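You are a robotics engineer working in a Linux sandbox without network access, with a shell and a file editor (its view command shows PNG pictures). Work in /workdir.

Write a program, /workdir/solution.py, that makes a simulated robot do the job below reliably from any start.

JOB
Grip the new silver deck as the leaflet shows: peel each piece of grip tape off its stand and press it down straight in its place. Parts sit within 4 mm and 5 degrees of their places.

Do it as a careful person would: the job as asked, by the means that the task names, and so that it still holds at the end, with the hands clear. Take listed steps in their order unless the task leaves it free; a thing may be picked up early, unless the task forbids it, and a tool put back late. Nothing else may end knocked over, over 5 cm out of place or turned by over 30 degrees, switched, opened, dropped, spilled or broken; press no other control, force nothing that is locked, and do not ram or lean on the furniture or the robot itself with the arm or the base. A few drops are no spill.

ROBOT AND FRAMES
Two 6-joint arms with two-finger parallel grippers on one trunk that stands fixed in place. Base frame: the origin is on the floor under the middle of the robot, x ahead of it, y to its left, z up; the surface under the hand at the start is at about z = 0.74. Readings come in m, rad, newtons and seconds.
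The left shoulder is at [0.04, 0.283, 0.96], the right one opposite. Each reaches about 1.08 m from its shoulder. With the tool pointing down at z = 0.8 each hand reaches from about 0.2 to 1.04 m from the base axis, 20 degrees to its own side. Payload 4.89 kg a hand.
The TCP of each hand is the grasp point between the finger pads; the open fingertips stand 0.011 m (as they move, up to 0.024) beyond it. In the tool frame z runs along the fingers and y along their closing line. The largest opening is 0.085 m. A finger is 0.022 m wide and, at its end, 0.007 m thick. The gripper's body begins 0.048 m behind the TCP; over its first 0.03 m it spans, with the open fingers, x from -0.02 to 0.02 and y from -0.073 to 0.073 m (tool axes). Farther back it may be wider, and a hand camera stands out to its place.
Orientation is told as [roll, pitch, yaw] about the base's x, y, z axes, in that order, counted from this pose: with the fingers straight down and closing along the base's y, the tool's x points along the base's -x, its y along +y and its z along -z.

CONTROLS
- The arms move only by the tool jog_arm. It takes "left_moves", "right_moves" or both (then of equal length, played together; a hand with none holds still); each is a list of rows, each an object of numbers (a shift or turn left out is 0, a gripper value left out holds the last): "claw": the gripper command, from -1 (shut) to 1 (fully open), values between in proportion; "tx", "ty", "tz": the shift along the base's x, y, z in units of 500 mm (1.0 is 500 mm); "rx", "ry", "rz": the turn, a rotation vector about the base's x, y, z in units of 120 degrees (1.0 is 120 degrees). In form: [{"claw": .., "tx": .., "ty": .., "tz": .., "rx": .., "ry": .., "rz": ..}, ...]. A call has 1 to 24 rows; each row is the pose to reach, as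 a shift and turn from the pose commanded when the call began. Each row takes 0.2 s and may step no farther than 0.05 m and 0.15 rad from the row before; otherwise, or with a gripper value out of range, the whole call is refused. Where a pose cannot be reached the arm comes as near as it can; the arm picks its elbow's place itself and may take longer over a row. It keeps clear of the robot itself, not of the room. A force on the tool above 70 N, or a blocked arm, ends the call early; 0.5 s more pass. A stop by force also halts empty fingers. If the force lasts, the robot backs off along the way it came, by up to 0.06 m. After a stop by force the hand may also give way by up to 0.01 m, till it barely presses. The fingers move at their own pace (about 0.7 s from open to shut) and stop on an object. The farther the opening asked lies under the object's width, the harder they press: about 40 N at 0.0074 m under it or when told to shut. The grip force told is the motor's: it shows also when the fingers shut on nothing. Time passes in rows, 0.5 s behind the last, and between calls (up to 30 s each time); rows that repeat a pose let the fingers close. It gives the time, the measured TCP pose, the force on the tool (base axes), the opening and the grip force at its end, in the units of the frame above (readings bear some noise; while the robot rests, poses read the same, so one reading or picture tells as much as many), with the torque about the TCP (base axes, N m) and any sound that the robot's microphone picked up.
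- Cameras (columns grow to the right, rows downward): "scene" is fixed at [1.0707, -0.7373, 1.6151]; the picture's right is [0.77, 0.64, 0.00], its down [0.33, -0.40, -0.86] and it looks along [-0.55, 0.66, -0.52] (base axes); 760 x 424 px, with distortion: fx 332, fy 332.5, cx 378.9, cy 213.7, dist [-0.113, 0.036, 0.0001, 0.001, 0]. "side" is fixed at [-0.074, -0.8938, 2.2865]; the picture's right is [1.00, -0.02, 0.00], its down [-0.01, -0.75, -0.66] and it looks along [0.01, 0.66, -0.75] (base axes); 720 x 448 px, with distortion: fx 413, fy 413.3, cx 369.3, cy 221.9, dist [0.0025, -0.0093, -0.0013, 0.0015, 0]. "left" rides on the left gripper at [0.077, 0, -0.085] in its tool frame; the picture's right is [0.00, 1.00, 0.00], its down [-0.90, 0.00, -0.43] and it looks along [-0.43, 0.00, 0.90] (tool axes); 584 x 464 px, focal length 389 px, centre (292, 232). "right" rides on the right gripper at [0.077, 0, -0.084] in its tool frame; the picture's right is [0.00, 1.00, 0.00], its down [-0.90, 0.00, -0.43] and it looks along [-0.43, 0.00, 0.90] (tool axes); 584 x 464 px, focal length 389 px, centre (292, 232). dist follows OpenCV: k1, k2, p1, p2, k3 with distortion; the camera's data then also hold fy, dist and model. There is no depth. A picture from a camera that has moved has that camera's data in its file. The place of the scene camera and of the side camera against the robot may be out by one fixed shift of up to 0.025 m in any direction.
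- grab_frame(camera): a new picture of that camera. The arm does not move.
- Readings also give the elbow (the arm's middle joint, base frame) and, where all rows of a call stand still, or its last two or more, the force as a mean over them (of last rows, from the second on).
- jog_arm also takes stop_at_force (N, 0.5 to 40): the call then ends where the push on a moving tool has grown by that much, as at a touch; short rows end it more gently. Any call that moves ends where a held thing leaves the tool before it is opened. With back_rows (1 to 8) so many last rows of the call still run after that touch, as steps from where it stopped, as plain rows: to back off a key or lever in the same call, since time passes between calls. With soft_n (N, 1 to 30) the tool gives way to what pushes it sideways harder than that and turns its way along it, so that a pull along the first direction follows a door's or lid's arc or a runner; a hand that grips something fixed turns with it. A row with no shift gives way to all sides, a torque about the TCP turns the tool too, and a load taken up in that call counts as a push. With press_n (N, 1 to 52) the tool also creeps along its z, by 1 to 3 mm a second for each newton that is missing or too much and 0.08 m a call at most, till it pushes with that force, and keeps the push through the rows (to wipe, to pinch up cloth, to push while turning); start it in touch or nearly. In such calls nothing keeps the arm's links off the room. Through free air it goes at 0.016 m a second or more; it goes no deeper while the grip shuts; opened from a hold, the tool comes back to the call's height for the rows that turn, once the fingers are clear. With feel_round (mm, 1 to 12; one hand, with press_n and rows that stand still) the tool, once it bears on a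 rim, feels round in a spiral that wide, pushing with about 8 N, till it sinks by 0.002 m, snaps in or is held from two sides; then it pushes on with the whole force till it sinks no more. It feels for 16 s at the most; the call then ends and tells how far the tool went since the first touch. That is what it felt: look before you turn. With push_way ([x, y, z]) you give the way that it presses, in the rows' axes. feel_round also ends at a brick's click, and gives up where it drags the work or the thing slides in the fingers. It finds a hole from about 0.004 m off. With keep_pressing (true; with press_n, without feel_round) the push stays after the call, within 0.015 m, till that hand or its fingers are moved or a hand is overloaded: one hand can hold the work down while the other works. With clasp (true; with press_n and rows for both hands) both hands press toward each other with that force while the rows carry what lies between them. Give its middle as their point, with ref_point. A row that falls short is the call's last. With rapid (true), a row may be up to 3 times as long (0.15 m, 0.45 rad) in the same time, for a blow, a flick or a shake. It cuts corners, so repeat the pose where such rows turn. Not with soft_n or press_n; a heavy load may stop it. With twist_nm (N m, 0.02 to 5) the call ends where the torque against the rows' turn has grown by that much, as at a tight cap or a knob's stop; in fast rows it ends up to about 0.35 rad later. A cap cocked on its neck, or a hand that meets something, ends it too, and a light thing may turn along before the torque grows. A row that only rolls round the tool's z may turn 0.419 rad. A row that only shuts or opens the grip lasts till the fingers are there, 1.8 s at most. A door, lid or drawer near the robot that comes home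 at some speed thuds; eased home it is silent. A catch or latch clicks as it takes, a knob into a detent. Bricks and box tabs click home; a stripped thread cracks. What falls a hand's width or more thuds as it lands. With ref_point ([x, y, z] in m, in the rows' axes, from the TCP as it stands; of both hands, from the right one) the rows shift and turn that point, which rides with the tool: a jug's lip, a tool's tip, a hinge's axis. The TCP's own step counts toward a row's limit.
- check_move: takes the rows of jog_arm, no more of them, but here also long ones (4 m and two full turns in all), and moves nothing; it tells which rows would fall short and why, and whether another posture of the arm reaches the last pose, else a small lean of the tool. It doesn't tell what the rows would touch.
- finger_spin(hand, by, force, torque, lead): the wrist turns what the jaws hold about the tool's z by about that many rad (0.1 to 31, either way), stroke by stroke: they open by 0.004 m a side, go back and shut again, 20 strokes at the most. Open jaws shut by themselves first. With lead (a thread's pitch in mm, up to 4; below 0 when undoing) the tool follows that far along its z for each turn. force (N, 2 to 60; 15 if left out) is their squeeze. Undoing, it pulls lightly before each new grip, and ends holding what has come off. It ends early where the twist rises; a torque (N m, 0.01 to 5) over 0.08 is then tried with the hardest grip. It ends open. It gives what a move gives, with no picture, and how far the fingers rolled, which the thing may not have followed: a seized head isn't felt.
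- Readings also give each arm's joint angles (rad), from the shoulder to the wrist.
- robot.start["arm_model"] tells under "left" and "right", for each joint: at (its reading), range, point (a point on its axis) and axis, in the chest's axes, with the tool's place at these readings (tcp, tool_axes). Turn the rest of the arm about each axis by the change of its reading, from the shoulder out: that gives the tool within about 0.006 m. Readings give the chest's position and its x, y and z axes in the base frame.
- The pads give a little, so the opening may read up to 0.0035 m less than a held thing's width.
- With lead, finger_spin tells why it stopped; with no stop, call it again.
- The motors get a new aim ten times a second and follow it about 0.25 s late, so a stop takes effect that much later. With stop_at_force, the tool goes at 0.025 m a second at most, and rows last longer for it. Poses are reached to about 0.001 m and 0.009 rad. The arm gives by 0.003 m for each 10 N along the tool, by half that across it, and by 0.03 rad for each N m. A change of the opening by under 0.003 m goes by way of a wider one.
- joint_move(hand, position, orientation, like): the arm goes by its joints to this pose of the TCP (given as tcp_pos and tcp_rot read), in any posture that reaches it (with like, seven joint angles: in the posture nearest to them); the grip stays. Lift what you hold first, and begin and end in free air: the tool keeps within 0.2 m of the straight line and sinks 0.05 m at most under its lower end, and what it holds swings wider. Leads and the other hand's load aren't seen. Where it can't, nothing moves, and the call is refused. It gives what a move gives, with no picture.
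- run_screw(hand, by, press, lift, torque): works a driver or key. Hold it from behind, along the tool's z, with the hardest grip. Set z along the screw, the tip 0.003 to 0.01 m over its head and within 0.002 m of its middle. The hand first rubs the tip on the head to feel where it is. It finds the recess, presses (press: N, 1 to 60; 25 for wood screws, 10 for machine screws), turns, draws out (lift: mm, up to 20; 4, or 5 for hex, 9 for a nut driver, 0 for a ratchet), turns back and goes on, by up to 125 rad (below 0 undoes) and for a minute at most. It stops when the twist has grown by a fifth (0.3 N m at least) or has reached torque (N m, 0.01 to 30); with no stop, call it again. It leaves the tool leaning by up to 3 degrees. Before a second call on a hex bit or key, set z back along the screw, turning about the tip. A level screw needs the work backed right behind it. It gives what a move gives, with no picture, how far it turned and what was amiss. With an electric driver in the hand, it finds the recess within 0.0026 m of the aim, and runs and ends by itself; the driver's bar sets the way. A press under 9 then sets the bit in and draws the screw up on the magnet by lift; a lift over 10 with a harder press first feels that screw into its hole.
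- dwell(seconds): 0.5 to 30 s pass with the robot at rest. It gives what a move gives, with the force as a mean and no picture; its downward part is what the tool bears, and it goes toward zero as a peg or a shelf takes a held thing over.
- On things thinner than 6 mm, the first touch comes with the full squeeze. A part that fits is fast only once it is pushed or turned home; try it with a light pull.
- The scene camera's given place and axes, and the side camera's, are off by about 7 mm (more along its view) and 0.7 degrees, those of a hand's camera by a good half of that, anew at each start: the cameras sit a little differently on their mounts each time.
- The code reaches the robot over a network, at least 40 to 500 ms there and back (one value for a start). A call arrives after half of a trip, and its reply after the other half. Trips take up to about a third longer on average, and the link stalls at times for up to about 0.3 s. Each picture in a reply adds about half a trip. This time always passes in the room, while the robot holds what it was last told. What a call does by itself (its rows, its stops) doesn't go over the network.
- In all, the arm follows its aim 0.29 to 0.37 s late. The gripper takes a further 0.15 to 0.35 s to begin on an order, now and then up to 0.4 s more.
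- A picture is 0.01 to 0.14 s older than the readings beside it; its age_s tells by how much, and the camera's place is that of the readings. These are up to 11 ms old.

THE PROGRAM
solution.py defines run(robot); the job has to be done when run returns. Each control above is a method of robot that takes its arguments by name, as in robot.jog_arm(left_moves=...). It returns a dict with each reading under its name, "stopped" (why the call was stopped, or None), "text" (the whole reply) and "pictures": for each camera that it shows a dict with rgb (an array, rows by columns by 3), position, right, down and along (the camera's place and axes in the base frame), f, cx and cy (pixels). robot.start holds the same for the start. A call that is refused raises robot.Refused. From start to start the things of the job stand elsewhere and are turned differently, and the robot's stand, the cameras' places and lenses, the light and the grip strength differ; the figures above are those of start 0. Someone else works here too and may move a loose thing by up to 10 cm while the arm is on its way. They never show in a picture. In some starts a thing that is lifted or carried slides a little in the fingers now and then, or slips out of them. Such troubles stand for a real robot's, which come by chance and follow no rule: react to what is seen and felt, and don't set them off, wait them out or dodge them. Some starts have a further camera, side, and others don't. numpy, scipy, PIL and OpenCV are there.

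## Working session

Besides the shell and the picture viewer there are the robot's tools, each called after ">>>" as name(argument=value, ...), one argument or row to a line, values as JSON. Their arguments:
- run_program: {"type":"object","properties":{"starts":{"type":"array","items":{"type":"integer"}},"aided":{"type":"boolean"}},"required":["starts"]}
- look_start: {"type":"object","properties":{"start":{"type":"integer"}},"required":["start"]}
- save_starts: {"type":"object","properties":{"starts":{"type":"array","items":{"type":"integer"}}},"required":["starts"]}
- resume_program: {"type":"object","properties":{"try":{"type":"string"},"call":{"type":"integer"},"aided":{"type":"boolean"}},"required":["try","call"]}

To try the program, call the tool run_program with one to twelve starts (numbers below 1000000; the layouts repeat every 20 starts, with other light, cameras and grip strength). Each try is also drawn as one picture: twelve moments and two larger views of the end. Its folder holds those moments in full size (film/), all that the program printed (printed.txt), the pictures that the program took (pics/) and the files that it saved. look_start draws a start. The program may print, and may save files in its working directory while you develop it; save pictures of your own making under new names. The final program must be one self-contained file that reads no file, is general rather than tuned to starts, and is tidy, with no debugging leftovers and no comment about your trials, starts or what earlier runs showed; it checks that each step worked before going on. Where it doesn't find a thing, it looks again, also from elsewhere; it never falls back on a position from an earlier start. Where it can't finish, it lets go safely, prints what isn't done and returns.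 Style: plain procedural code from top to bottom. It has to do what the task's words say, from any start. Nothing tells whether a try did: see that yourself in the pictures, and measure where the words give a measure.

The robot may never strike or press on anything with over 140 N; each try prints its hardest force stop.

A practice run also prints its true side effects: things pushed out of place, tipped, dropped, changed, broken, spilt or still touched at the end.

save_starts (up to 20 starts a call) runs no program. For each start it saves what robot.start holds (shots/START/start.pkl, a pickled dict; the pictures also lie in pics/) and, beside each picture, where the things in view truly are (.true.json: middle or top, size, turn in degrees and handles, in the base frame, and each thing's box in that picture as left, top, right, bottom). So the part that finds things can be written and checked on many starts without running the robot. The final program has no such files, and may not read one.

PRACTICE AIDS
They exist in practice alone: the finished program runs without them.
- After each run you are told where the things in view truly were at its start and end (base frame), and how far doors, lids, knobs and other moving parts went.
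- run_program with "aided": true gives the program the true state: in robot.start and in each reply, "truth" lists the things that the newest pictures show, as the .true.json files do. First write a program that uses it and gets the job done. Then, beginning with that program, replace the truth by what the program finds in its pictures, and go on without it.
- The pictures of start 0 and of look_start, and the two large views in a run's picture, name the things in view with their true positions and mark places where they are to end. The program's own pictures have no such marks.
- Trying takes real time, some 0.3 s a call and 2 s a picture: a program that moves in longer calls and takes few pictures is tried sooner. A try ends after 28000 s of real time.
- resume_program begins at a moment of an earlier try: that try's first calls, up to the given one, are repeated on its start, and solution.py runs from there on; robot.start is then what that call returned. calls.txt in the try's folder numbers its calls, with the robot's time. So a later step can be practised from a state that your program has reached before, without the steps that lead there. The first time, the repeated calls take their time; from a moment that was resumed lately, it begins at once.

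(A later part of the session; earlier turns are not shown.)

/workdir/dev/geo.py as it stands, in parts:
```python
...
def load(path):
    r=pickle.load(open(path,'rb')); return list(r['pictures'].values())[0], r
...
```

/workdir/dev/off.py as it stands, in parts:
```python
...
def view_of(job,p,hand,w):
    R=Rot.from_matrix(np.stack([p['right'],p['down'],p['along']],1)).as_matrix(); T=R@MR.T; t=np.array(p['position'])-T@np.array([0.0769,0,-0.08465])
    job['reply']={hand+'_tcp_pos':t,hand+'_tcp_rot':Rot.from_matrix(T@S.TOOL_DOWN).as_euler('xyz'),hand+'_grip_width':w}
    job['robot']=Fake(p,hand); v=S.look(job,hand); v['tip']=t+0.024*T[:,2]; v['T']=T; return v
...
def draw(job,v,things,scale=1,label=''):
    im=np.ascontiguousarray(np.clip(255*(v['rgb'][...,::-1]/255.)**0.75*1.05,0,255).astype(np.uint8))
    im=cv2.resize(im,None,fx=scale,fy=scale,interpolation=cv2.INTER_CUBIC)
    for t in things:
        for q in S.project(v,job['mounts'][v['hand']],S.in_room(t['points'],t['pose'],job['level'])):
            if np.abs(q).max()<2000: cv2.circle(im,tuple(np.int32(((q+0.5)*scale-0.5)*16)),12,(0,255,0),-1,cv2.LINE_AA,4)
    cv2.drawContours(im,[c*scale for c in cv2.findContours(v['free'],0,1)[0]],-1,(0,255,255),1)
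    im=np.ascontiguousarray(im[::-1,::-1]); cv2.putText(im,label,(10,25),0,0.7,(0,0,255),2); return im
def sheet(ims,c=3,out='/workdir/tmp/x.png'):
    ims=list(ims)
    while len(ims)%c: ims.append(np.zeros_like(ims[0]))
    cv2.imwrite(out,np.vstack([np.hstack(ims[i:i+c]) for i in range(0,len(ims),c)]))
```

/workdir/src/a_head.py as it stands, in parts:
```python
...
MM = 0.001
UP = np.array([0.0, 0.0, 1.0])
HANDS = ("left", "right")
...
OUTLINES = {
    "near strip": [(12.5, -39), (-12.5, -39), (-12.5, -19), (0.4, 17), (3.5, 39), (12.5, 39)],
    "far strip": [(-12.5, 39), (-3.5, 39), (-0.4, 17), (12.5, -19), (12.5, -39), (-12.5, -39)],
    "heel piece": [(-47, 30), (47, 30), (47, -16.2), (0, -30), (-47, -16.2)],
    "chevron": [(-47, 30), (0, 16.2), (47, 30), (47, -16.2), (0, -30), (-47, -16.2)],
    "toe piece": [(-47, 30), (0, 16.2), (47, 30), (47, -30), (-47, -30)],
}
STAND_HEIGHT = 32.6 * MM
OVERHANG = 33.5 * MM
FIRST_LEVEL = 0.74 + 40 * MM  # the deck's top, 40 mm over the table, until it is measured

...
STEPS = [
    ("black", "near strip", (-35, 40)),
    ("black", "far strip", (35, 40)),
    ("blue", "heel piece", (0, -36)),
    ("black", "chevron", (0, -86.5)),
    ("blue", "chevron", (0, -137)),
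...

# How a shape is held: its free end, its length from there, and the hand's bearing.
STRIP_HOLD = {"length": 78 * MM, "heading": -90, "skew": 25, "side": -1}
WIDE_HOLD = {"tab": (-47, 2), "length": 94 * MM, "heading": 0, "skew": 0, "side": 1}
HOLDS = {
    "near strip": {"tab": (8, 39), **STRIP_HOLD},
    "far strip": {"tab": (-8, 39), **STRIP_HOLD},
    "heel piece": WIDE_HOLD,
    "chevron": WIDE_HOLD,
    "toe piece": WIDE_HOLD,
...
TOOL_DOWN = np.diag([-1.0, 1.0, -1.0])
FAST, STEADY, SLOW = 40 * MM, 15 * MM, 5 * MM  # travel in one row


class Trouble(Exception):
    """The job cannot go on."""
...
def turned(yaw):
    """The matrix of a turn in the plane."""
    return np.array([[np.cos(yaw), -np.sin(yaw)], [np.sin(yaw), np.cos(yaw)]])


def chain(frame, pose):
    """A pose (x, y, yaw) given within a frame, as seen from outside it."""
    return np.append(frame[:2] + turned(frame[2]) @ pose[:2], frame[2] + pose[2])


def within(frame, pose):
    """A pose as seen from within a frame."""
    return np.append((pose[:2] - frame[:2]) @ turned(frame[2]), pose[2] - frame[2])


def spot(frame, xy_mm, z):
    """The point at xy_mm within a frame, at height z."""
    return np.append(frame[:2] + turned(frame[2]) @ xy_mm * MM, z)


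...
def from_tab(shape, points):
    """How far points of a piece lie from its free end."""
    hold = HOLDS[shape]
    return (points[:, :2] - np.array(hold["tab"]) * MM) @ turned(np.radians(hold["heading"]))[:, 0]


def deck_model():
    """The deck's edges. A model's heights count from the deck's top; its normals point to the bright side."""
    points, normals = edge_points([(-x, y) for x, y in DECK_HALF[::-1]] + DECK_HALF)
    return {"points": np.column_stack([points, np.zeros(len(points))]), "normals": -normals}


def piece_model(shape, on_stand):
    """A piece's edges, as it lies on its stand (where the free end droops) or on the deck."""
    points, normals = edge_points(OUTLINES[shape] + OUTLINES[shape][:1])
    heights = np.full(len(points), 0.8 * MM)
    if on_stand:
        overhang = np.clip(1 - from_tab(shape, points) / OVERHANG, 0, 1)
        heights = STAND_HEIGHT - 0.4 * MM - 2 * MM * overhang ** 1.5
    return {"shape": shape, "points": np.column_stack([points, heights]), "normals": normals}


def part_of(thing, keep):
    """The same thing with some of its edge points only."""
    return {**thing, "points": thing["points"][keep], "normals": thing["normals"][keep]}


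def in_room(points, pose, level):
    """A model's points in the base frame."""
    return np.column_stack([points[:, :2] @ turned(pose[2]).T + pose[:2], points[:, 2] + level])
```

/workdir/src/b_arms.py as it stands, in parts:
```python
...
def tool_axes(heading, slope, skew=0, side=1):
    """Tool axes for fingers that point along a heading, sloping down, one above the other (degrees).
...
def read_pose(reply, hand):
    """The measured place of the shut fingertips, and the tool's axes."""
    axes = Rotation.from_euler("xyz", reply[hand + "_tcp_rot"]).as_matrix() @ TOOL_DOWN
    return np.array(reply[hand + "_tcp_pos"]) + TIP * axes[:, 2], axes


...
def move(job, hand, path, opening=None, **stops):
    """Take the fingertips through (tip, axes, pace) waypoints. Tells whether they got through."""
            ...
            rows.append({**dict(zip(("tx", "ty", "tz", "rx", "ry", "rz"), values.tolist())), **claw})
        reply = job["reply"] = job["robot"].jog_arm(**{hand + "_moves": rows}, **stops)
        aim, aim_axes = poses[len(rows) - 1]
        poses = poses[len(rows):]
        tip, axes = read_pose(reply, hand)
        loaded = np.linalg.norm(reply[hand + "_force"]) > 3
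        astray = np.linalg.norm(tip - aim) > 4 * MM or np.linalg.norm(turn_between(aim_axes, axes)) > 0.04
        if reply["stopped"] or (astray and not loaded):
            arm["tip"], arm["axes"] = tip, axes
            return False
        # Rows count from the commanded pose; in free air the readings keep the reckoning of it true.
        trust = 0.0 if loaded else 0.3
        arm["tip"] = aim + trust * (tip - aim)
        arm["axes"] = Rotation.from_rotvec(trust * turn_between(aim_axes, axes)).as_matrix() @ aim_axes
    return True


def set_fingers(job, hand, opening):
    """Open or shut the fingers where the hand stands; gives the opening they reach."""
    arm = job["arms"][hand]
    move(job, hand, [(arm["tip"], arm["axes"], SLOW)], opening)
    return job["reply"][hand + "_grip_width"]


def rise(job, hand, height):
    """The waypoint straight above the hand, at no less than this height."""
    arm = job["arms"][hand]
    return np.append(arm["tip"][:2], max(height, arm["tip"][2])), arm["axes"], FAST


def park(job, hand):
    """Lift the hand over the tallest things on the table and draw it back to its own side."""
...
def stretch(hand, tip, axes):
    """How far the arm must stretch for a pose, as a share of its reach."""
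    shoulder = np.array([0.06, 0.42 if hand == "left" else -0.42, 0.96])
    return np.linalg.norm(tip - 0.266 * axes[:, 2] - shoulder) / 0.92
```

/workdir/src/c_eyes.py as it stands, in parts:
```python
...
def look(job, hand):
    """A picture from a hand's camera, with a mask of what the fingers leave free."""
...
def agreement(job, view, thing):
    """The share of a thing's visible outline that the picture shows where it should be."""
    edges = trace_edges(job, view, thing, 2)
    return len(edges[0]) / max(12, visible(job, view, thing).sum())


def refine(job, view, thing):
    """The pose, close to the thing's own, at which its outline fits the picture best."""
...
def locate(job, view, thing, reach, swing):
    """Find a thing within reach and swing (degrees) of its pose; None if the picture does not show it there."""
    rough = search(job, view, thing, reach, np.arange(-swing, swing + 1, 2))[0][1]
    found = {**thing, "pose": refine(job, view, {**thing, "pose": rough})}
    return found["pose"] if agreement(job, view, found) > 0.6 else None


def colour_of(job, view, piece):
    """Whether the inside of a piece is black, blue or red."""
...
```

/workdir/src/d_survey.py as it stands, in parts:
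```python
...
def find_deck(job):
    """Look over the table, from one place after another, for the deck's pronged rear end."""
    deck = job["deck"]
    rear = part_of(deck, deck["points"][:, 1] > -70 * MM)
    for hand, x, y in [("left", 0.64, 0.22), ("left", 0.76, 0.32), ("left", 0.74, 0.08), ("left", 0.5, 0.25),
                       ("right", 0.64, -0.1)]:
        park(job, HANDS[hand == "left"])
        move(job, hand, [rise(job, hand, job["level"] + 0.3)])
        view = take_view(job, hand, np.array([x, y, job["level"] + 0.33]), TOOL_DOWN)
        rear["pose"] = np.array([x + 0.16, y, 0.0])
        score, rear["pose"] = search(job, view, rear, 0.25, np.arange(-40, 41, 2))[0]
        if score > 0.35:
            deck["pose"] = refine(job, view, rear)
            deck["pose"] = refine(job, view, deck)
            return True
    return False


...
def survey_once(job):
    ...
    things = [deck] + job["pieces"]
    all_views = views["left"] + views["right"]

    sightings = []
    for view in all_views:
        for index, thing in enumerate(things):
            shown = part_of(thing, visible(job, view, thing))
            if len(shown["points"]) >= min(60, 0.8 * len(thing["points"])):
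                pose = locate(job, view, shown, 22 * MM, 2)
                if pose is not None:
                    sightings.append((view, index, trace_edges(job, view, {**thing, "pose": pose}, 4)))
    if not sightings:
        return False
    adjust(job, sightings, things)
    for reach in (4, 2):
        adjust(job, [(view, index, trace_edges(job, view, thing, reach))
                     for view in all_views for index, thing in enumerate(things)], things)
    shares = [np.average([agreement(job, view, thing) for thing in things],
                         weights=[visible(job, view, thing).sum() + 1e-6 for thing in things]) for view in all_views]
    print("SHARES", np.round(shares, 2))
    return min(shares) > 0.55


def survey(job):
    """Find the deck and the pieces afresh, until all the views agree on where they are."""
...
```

View /workdir/tmp/x.png

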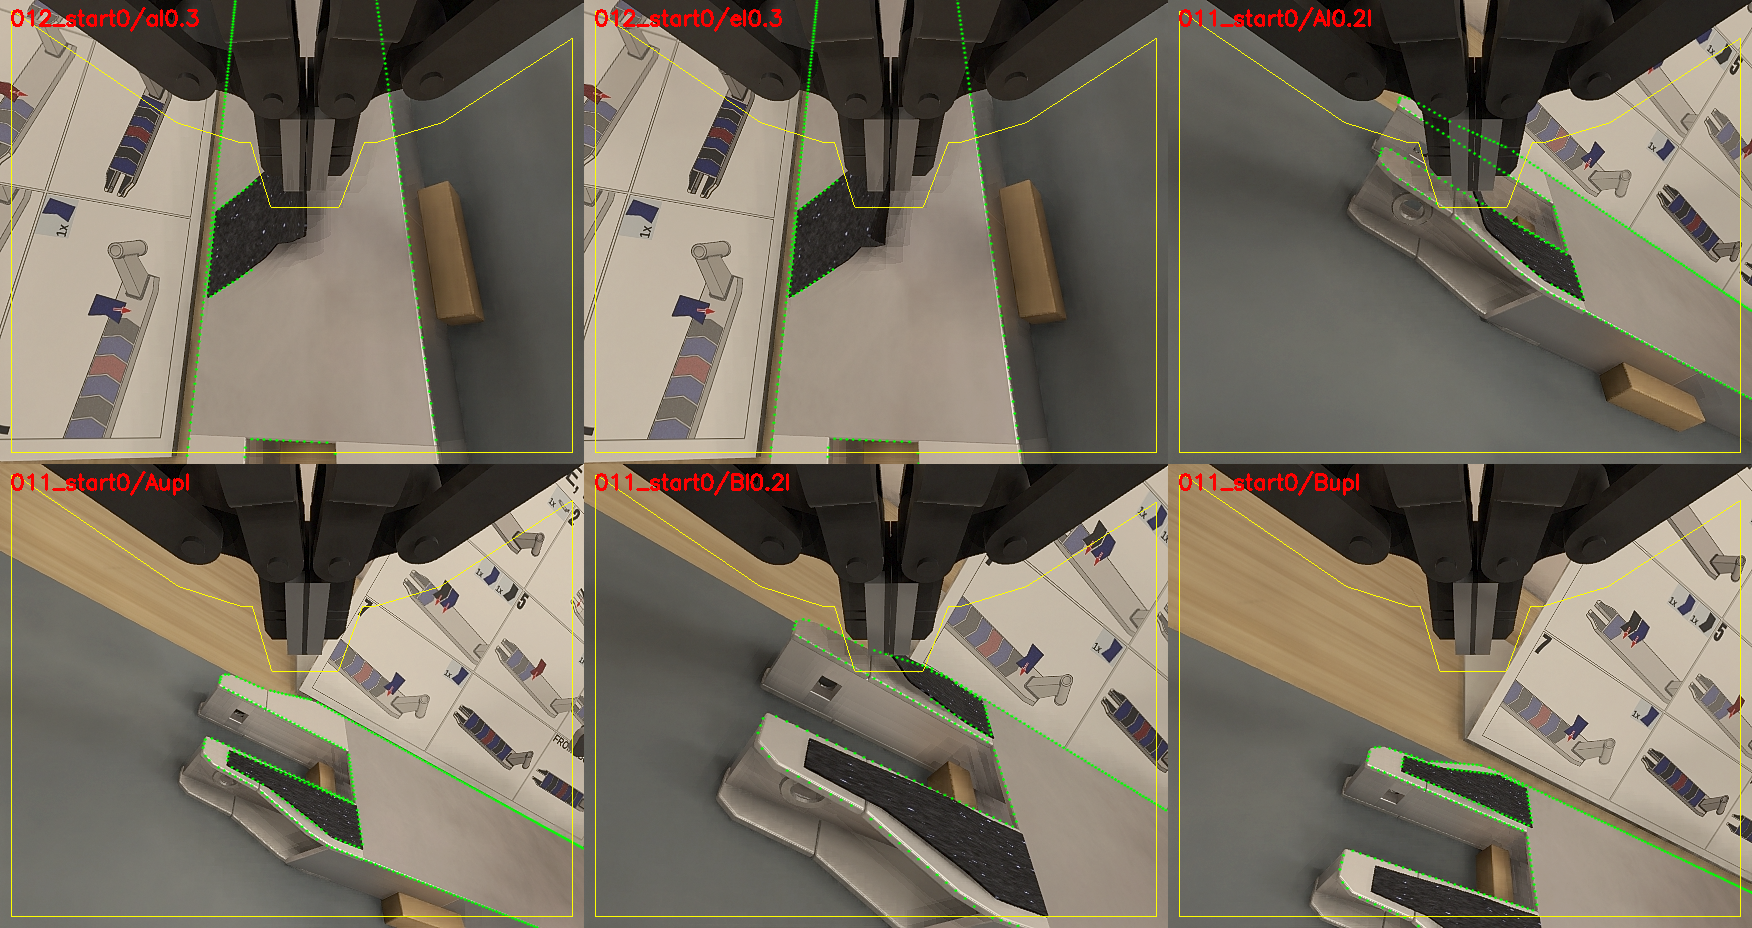

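```bash
cd /workdir; cat > tmp/t2.py <<'EOF'
import sys; sys.path.insert(0,'/workdir/dev')
from off import *
job={'level':0.78,'mounts':{'left':np.array([2.86,.24,-3.75,-.14,.59,-.02])/np.array([1000]*3+[57.3]*3),'right':np.zeros(6)},'deck':S.deck_model()}
job['deck']['pose']=np.array([.751,.1922,0])
ims=[]
for f,shape,place,pose,box in [('011_start0/Al0.2l','near strip',(-35,40),(0.5,-.87,0),(270,160)),('011_start0/Bl0.2l','far strip',(35,40),(0,-4.67,0),(270,160))]:
    p=list(pickle.load(open('runs/'+f+'.pkl','rb'))['pictures'].values())[0]
    v=view_of(job,p,'left',0.001)
    m=S.piece_model(shape,False); goal=S.chain(job['deck']['pose'],np.array([*place,0])*1e-3); m['pose']=S.chain(goal,np.array(pose)/U)
    im=draw(job,v,[m],5,f); ims.append(im[box[1]*5:box[1]*5+800,box[0]*5:box[0]*5+850])
sheet(ims,2)
EOF
python3 tmp/t2.py; cp tmp/x.png tmp/x1.png; python3 - <<'EOF'
import cv2,numpy as np
ims=[cv2.resize(cv2.imread(f'/workdir/runs/011_start0/{n}.png')[::-1,::-1][170:290,170:370],None,fx=4,fy=4,interpolation=cv2.INTER_CUBIC) for n in ('Al0.2r','Aupr','Bl0.2r','Bupr')]
cv2.imwrite('/workdir/tmp/x2.png',np.vstack([np.hstack(ims[:2]),np.hstack(ims[2:])]))
EOF
```

```text
(no output)
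```

View /workdir/tmp/x1.png

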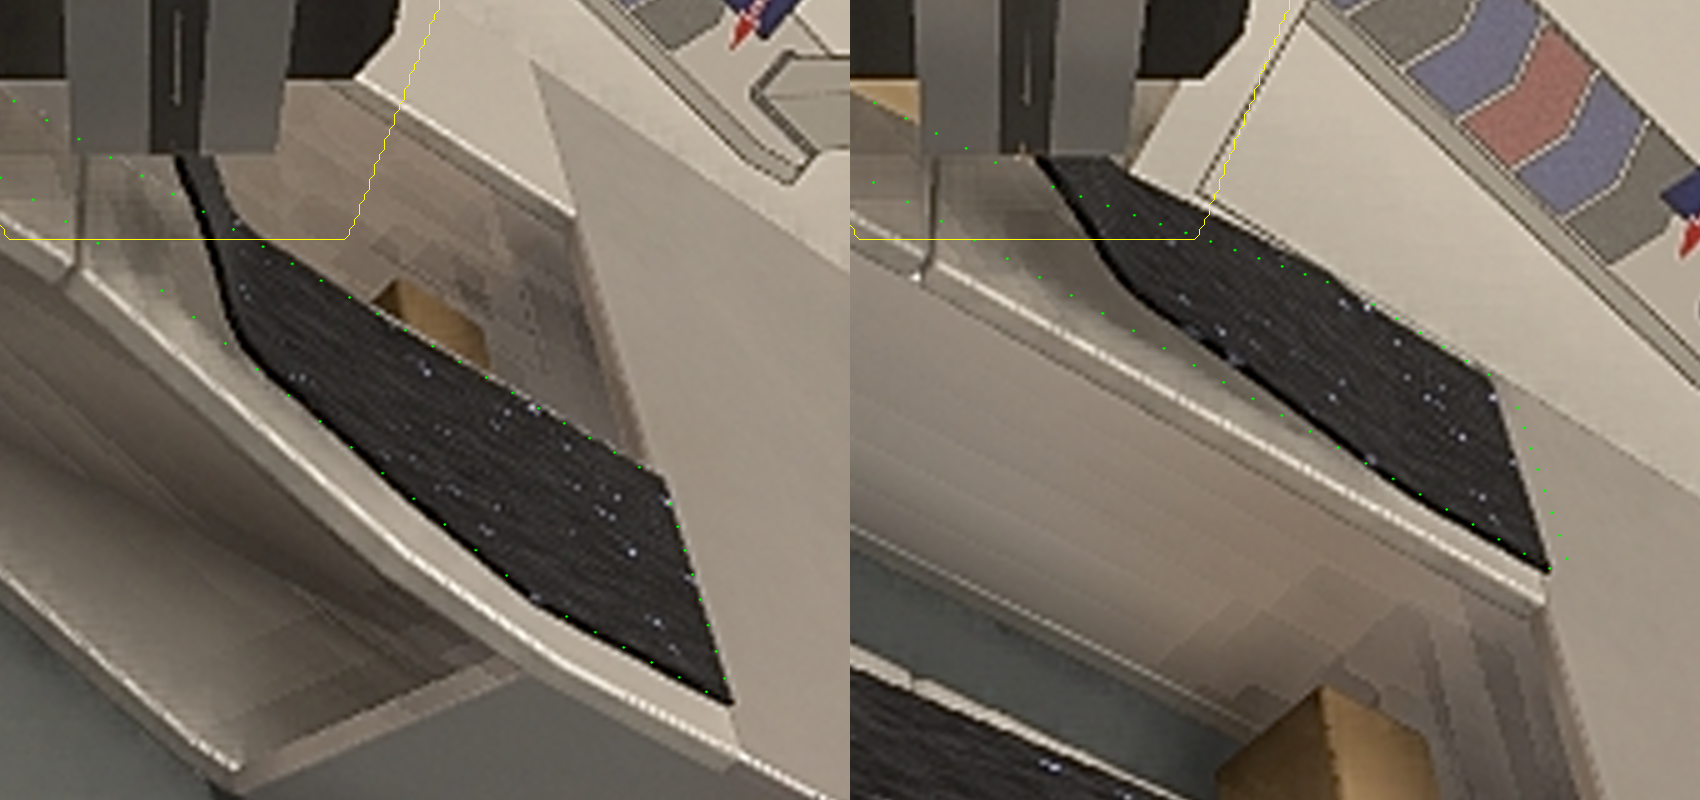

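View /workdir/tmp/x2.png

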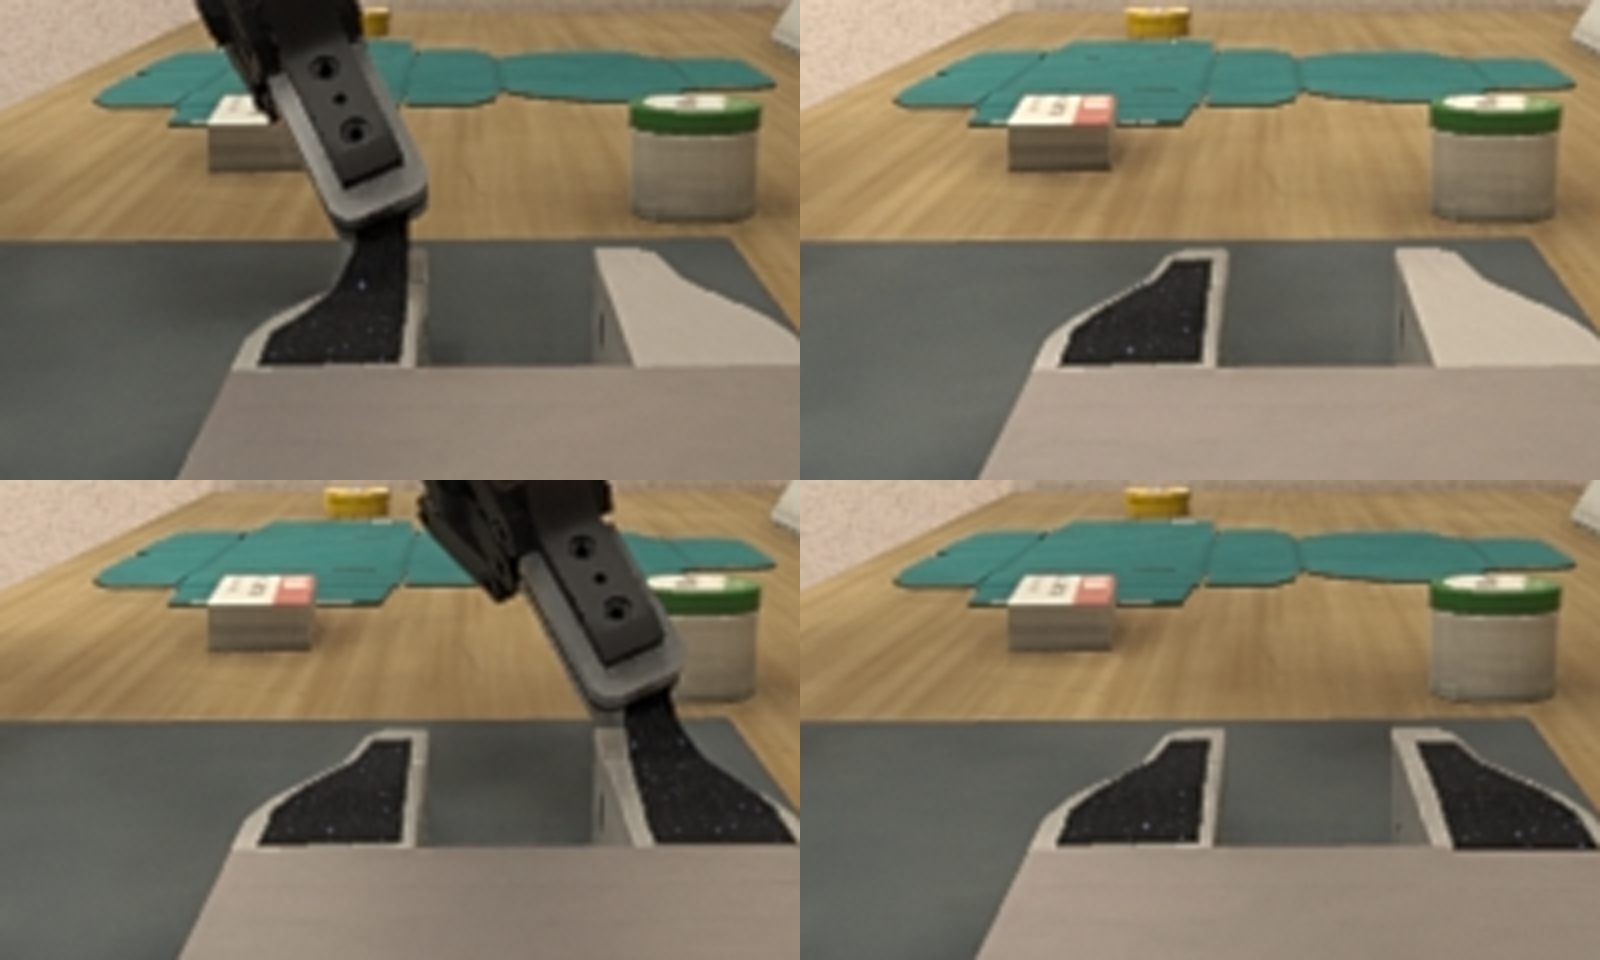

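```bash
cd /workdir; python3 - <<'EOF'
import re
p='src/a_head.py'; s=open(p).read()
s=s.replace('''STAND_HEIGHT = 32.6 * MM
OVERHANG = 33.5 * MM
''','''STAND_HEIGHT = 32.6  # of a piece on its stand, over the deck's top
OVERHANG = 33.5  # of its free end
''')
s=s.replace('''# How a shape is held: its free end, its length from there, and the hand's bearing.
STRIP_HOLD = {"length": 78 * MM, "heading": -90, "skew": 25, "side": -1}
WIDE_HOLD = {"tab": (-47, 2), "length": 94 * MM, "heading": 0, "skew": 0, "side": 1}
''','''# How a shape is handled (mm, degrees). "tab" is its free end, "heading" its run from there, "skew" and
# "side" the hand's bearing. "lay" takes the fingertips down as (along from the tab, height, slope), so
# that the far end lands first and stays put; "flat" is how much then lies on the deck. "pitch" is the
# spacing of the presses across the piece.
STRIP_HOLD = {
    "length": 78, "heading": -90, "skew": 25, "side": -1, "flat": 30, "pitch": 14,
    "lay": [(48, 68, 45), (44.5, 56.5, 45), (35.2, 49.5, 45), (27.6, 39.6, 47), (23, 29.7, 50), (19.2, 19.8, 54),
            (17.7, 12, 57)],
}
WIDE_HOLD = {
    "tab": (-47, 2), "length": 94, "heading": 0, "skew": 0, "side": 1, "flat": 36, "pitch": 24,
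    "lay": [(65, 86, 45), (60, 73, 45), (50, 69.7, 45), (39.6, 61.5, 45), (29.8, 49.2, 47), (23.7, 36.9, 50),
            (18.8, 24.6, 53), (16.5, 14, 56)],
}
''')
s=s.replace('''    """How far points of a piece lie from its free end."""
    hold = HOLDS[shape]
    return (points[:, :2] - np.array(hold["tab"]) * MM) @''','''    """How many mm points of a piece lie from its free end."""
    hold = HOLDS[shape]
    return (points[:, :2] / MM - hold["tab"]) @''')
s=s.replace("heights = STAND_HEIGHT - 0.4 * MM - 2 * MM * overhang ** 1.5","heights = (STAND_HEIGHT - 0.4 - 2 * overhang ** 1.5) * MM")
s=s.replace("FAST, STEADY, SLOW = 40 * MM, 15 * MM, 5 * MM  # travel in one row\n","FAST, CARRY, STEADY, SLOW = 40 * MM, 28 * MM, 14 * MM, 5 * MM  # travel in one row\nPRESS_FORCE = 22\n")
open(p,'w').write(s)
p='src/d_survey.py'; s=open(p).read()
s=s.replace('22 * MM, 2)','28 * MM, 2)').replace('''    print("SHARES", np.round(shares, 2))\n''','''    print("SHARES", np.round(shares, 2), "level", job["level"] * 1000, "deck", deck["pose"] * U, "mounts", [(m * ([1000] * 3 + [57.3] * 3)).round(2).tolist() for m in job["mounts"].values()], len(job["pieces"]))  # DBG\n''')
s=s.replace('''        park(job, HANDS[hand == "left"])
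        move(job, hand, [rise(job, hand, job["level"] + 0.3)])
''','''        for other in HANDS:
            park(job, other)
''')
open(p,'w').write(s)
p='src/b_arms.py'; s=open(p).read()
s=s.replace('''            arm["tip"], arm["axes"] = tip, axes
            return False''','''            print("STOP", hand, reply["stopped"], (tip - aim) * 1000, reply[hand + "_force"], reply["text"][-300:])  # DBG
            arm["tip"], arm["axes"] = tip, axes
            return False''')
open(p,'w').write(s)
EOF
cat > src/e_job.py <<'EOF'

# ---------------------------------------------------------------- handling a piece

def waypoint(job, shape, pose, along, height, slope, pace):
    """A waypoint over a piece at this pose: mm along it from its tab, mm over the deck's top, degrees of slope."""
    hold = HOLDS[shape]
    xy = hold["tab"] + along * turned(np.radians(hold["heading"]))[:, 0]
    axes = tool_axes(np.degrees(pose[2]) + hold["heading"], slope, hold["skew"], hold["side"])
    return spot(pose, xy, job["level"] + height * MM), axes, pace


def lay_path(job, shape, pose, height=0):
    """The waypoints that roll a hanging piece down at this pose."""
    return [waypoint(job, shape, pose, along, height + over, slope, SLOW) for along, over, slope in HOLDS[shape]["lay"]]


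def holding(job, hand):
    """Whether the shut fingers have tape between them."""
    return 0.35 * MM < job["reply"][hand + "_grip_width"] < 3 * MM


def error_of(goal, pose):
    """How many mm and degrees a pose is off."""
    error = within(goal, pose)
    return np.linalg.norm(error[:2]) / MM, abs(np.degrees(error[2]))


def choose_hand(job, piece, goal):
    """The hand that has to stretch less for this piece."""
    shape = piece["shape"]
    poses = [waypoint(job, shape, piece["pose"], 12, STAND_HEIGHT, 25, SLOW)] + lay_path(job, shape, goal)
    return min(HANDS, key=lambda hand: max(stretch(hand, tip, axes) for tip, axes, _ in poses))


def peel(job, hand, piece):
    """Pinch a piece's free end and peel it off its stand. Tells whether it now hangs from the fingers."""
    def at(along, height, slope, pace):
        return waypoint(job, piece["shape"], piece["pose"], along, STAND_HEIGHT + height, slope, pace)

    above = at(-35, 100, 40, FAST)
    if not move(job, hand, [rise(job, hand, job["level"] + 0.08), above, above], opening=0.03):
        return False
    view = look(job, hand)
    pose = locate(job, view, piece, 12 * MM, 4)
    print("  pick", hand, None if pose is None else within(piece["pose"], pose) * U, job["reply"]["clock"])  # DBG
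    if pose is None or colour_of(job, view, {**piece, "pose": pose}) != piece["colour"]:
        return False
    piece["pose"] = pose

    tip, axes, _ = at(12, 2.5, 25, SLOW)
    behind = (tip - 0.03 * axes[:, 2], axes, STEADY)
    if move(job, hand, [behind]) and move(job, hand, [(tip, axes, SLOW)], stop_at_force=8):
        set_fingers(job, hand, 0.0)
        print("  shut", job["reply"][hand + "_grip_width"], job["reply"][hand + "_force"])  # DBG
        if holding(job, hand):
            move(job, hand, [at(14, 14, 35, SLOW), at(19, 32, 45, SLOW), at(27, 55, 50, SLOW), at(35, 110, 50, STEADY)])
            print("  peeled", job["reply"][hand + "_grip_width"], job["reply"][hand + "_force"])  # DBG
            return holding(job, hand)
        set_fingers(job, hand, 0.03)
    move(job, hand, [behind, above])
    return False


def carry(job, hand, piece, place):
    """Carry a piece along the row of stands and then over its place. Tells whether the deck is still there."""
    shape, deck = piece["shape"], job["deck"]
    in_row = chain(deck["pose"], np.array([within(deck["pose"], piece["pose"])[0], place[1], 0]))
    along, _, slope = HOLDS[shape]["lay"][0]
    over = waypoint(job, shape, chain(deck["pose"], place), along, 125, slope, CARRY)
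    move(job, hand, [waypoint(job, shape, in_row, 35, STAND_HEIGHT + 110, 50, CARRY), over, over])
    view = look(job, hand)
    seen = {**deck, "pose": refine(job, view, deck)}
    shift, turn = error_of(chain(deck["pose"], place), chain(seen["pose"], place))
    print("  hover", within(chain(deck["pose"], place), chain(seen["pose"], place)) * U, round(agreement(job, view, seen), 2), job["reply"][hand + "_grip_width"])  # DBG
    return agreement(job, view, seen) > 0.55 and shift < 2 and turn < 1


def lay(job, hand, shape, goal):
    """Roll the piece down, measure the part that lies flat, and lift it and lay it anew until it is in place."""
    model = {**piece_model(shape, on_stand=False), "pose": goal}
    hold = HOLDS[shape]
    flat = part_of(model, from_tab(shape, model["points"]) > hold["length"] - hold["flat"])
    aim = goal
    for attempt in range(6):
        path = lay_path(job, shape, aim)
        move(job, hand, [(*path[0][:2], STEADY)] + [path[0]] * 2 + path[1:])
        pose = locate(job, look(job, hand), flat, 16 * MM, 14)
        print("  lay", None if pose is None else within(goal, pose) * U, job["reply"][hand + "_grip_width"], job["reply"][hand + "_force"])  # DBG
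        if pose is not None:
            shift, turn = error_of(goal, pose)
            if shift < 1.5 + 0.3 * attempt and turn < 2 + 0.3 * attempt:
                return
            aim = chain(goal, within(pose, aim))
        if not holding(job, hand) or attempt == 5:
            return
        move(job, hand, path[-2::-1])


def let_go(job, hand, shape):
    """Open the fingers a little, draw them back from under the tab, and rise."""
    arm = job["arms"][hand]
    back = -np.append(turned(job["deck"]["pose"][2] + np.radians(HOLDS[shape]["heading"]))[:, 0], 0)
    set_fingers(job, hand, 0.008)
    clear = arm["tip"] + 0.025 * back
    move(job, hand, [(clear, arm["axes"], 4 * MM)] + [(clear + 0.07 * UP, arm["axes"], STEADY)] * 2)


def press_spots(shape):
    """Spots (mm) that cover a piece, in rows from its far end to its tab."""
    hold = HOLDS[shape]
    frame = turned(np.radians(hold["heading"]))
    outline = (np.array(OUTLINES[shape]) @ frame).astype(np.float32)
    half = hold["length"] / 2 - 6
    spots = []
    for row, along in enumerate(np.linspace(half, -half, int(np.ceil(half / 6)) + 1)):
        inside = [across for across in range(-30, 31) if cv2.pointPolygonTest(outline, (along, across), False) >= 0]
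        count = int(np.ceil((inside[-1] - inside[0]) / hold["pitch"]))
        middles = np.linspace(inside[0], inside[-1], 2 * count + 1)[1::2]
        spots += [frame @ [along, across] for across in middles[::(-1) ** row]]
    return spots


def press(job, hand, shape, pose):
    """Press a laid piece down all over with the shut fingertips. Tells whether each round of presses bore on it."""
    spots = [spot(pose, xy, job["level"] + MM) for xy in press_spots(shape)]
    for slope in (90, 80, 70, 62, 55):
        axes = tool_axes(np.degrees(job["deck"]["pose"][2]), slope)
        if max(stretch(hand, point, axes) for point in spots) < 0.96:
            break
    if slope < 90:  # a leaning hand touches with the edge of its lower finger
        spots = [point + 7 * MM * axes[:, 1] for point in spots]
    hover = 6 * MM * UP
    move(job, hand, [(spots[0] + 0.04 * UP, axes, FAST), (spots[0] + hover, axes, STEADY)], opening=0.0)

    depth, last, firm = 4 * MM, spots[0], True
    for batch in [spots[:1]] + [spots[k:k + 4] for k in range(0, len(spots), 4)]:
        for _ in range(3):
            path = []
            for point in batch:
                down = (point - depth * UP, axes, (depth + 6.1 * MM) / 2)
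                path += [(last + hover, axes, FAST), (point + hover, axes, FAST), down, down, down]
                last = point
            move(job, hand, path)
            force = job["reply"][hand + "_force"][2]
            print("  press", slope, round(depth * 1000, 1), job["reply"][hand + "_force"])  # DBG
            depth = float(np.clip(depth + (PRESS_FORCE - force) * 0.3 * MM, 3 * MM, 14 * MM))
            if force > 0.7 * PRESS_FORCE:
                break
        else:
            firm = False
    move(job, hand, [(last + hover, axes, STEADY)] + [(last + 0.08 * UP, axes, FAST)] * 2)
    return firm


def fetch(job, colour, shape, place):
    """Get such a piece off its stand, looking afresh when that fails. Gives the hand and the piece."""
    for _ in range(4):
        goal = chain(job["deck"]["pose"], place)
        fitting = [piece for piece in job["pieces"] if (piece["colour"], piece["shape"]) == (colour, shape)]
        if fitting:
            piece = min(fitting, key=lambda piece: np.linalg.norm((piece["pose"] - goal)[:2]))
            hand = choose_hand(job, piece, goal)
            park(job, HANDS[hand == "left"])
            if peel(job, hand, piece):
                job["pieces"] = [other for other in job["pieces"] if other is not piece]
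                return hand, piece
        survey(job)
    raise Trouble(f"the {colour} {shape} could not be taken from its stand")


def do_step(job, colour, shape, place_mm):
    """One step of the leaflet. Gives the piece as it lies, with its pose within the deck."""
    deck, place = job["deck"], np.append(place_mm, 0) * MM
    hand, piece = fetch(job, colour, shape, place)
    if not carry(job, hand, piece, place):
        survey(job)
        park(job, HANDS[hand == "left"])
        carry(job, hand, piece, place)
    goal = chain(deck["pose"], place)
    lay(job, hand, shape, goal)
    let_go(job, hand, shape)
    laid = {**piece_model(shape, on_stand=False), "pose": goal}
    pose = locate(job, look(job, hand), laid, 20 * MM, 14)
    print("  released", None if pose is None else within(goal, pose) * U)  # DBG
    if pose is None:
        raise Trouble(f"the {colour} {shape} is not in its place")
    if not press(job, hand, shape, pose):
        raise Trouble(f"the {colour} {shape} could not be pressed down")
    pose = locate(job, look(job, hand), {**laid, "pose": pose}, 6 * MM, 2)
    print("  pressed", None if pose is None else within(goal, pose) * U, job["reply"]["clock"])  # DBG
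    if pose is None:
        raise Trouble(f"the {colour} {shape} is not in its place")
    on_deck = within(deck["pose"], pose)
    deck["points"] = np.vstack([deck["points"], in_room(laid["points"], on_deck, 0)])
    deck["normals"] = np.vstack([deck["normals"], laid["normals"] @ turned(on_deck[2]).T])
    return error_of(goal, pose)


U = np.array([1000, 1000, 57.3])  # DBG
np.set_printoptions(precision=2, suppress=True, linewidth=200)  # DBG
def run(robot):
    job = {
        "robot": robot,
        "reply": robot.start,
        "arms": {hand: dict(zip(("tip", "axes"), read_pose(robot.start, hand))) for hand in HANDS},
        "mounts": {hand: np.zeros(6) for hand in HANDS},
        "level": FIRST_LEVEL,
        "deck": deck_model(),
        "pieces": [],
    }
    steps = list(STEPS)
    try:
        survey(job)
        while steps:
            shift, turn = do_step(job, *steps[0])
            colour, shape, _ = steps.pop(0)
            print(f"The {colour} {shape} is pressed down {shift:.1f} mm and {turn:.1f} degrees from its place.")
    except (Trouble, robot.Refused) as trouble:
        print(f"Stopped: {trouble}. Not done:", ", ".join(f"{colour} {shape}" for colour, shape, _ in steps))
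    for hand in HANDS:
        park(job, hand)
EOF
cat > build.sh <<'EOF'
cat src/a_head.py src/b_arms.py src/c_eyes.py src/d_survey.py src/e_job.py > solution.py
if [ "$1" = final ]; then sed -i '/# DBG$/d' solution.py; fi
python3 -m py_compile solution.py
EOF
bash build.sh; python3 - <<'EOF'
import sys; sys.path.insert(0,'/workdir')
import solution as S, numpy as np
for s in S.OUTLINES: print(s,len(S.press_spots(s)),np.round(S.press_spots(s)).astype(int).tolist())
EOF
```

```text
near strip 11 [[-6, -33], [6, -33], [6, -22], [-6, -22], [-4, -11], [7, -11], [8, 0], [-1, 0], [5, 11], [7, 22], [7, 33]]
far strip 11 [[-6, -33], [6, -33], [6, -22], [-6, -22], [-7, -11], [4, -11], [1, 0], [-8, 0], [-6, 11], [-7, 22], [-8, 33]]
heel piece 22 [[41, -5], [41, 18], [29, 22], [29, 4], [29, -12], [18, -15], [18, 3], [18, 21], [6, 20], [6, 1], [6, -18], [-6, -18], [-6, 1], [-6, 20], [-18, 21], [-18, 3], [-18, -15], [-29, -12], [-29, 4], [-29, 22], [-41, 18], [-41, -5]]
chevron 16 [[41, -6], [41, 17], [29, 13], [29, -10], [18, -13], [18, 10], [6, 6], [6, -17], [-6, -17], [-6, 6], [-18, 10], [-18, -13], [-29, -10], [-29, 13], [-41, 17], [-41, -6]]
toe piece 22 [[41, -20], [41, -1], [41, 18], [29, 15], [29, -3], [29, -21], [18, -22], [18, -4], [18, 12], [6, 5], [6, -18], [-6, -18], [-6, 5], [-18, 12], [-18, -4], [-18, -22], [-29, -21], [-29, -3], [-29, 15], [-41, 18], [-41, -1], [-41, -20]]
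```

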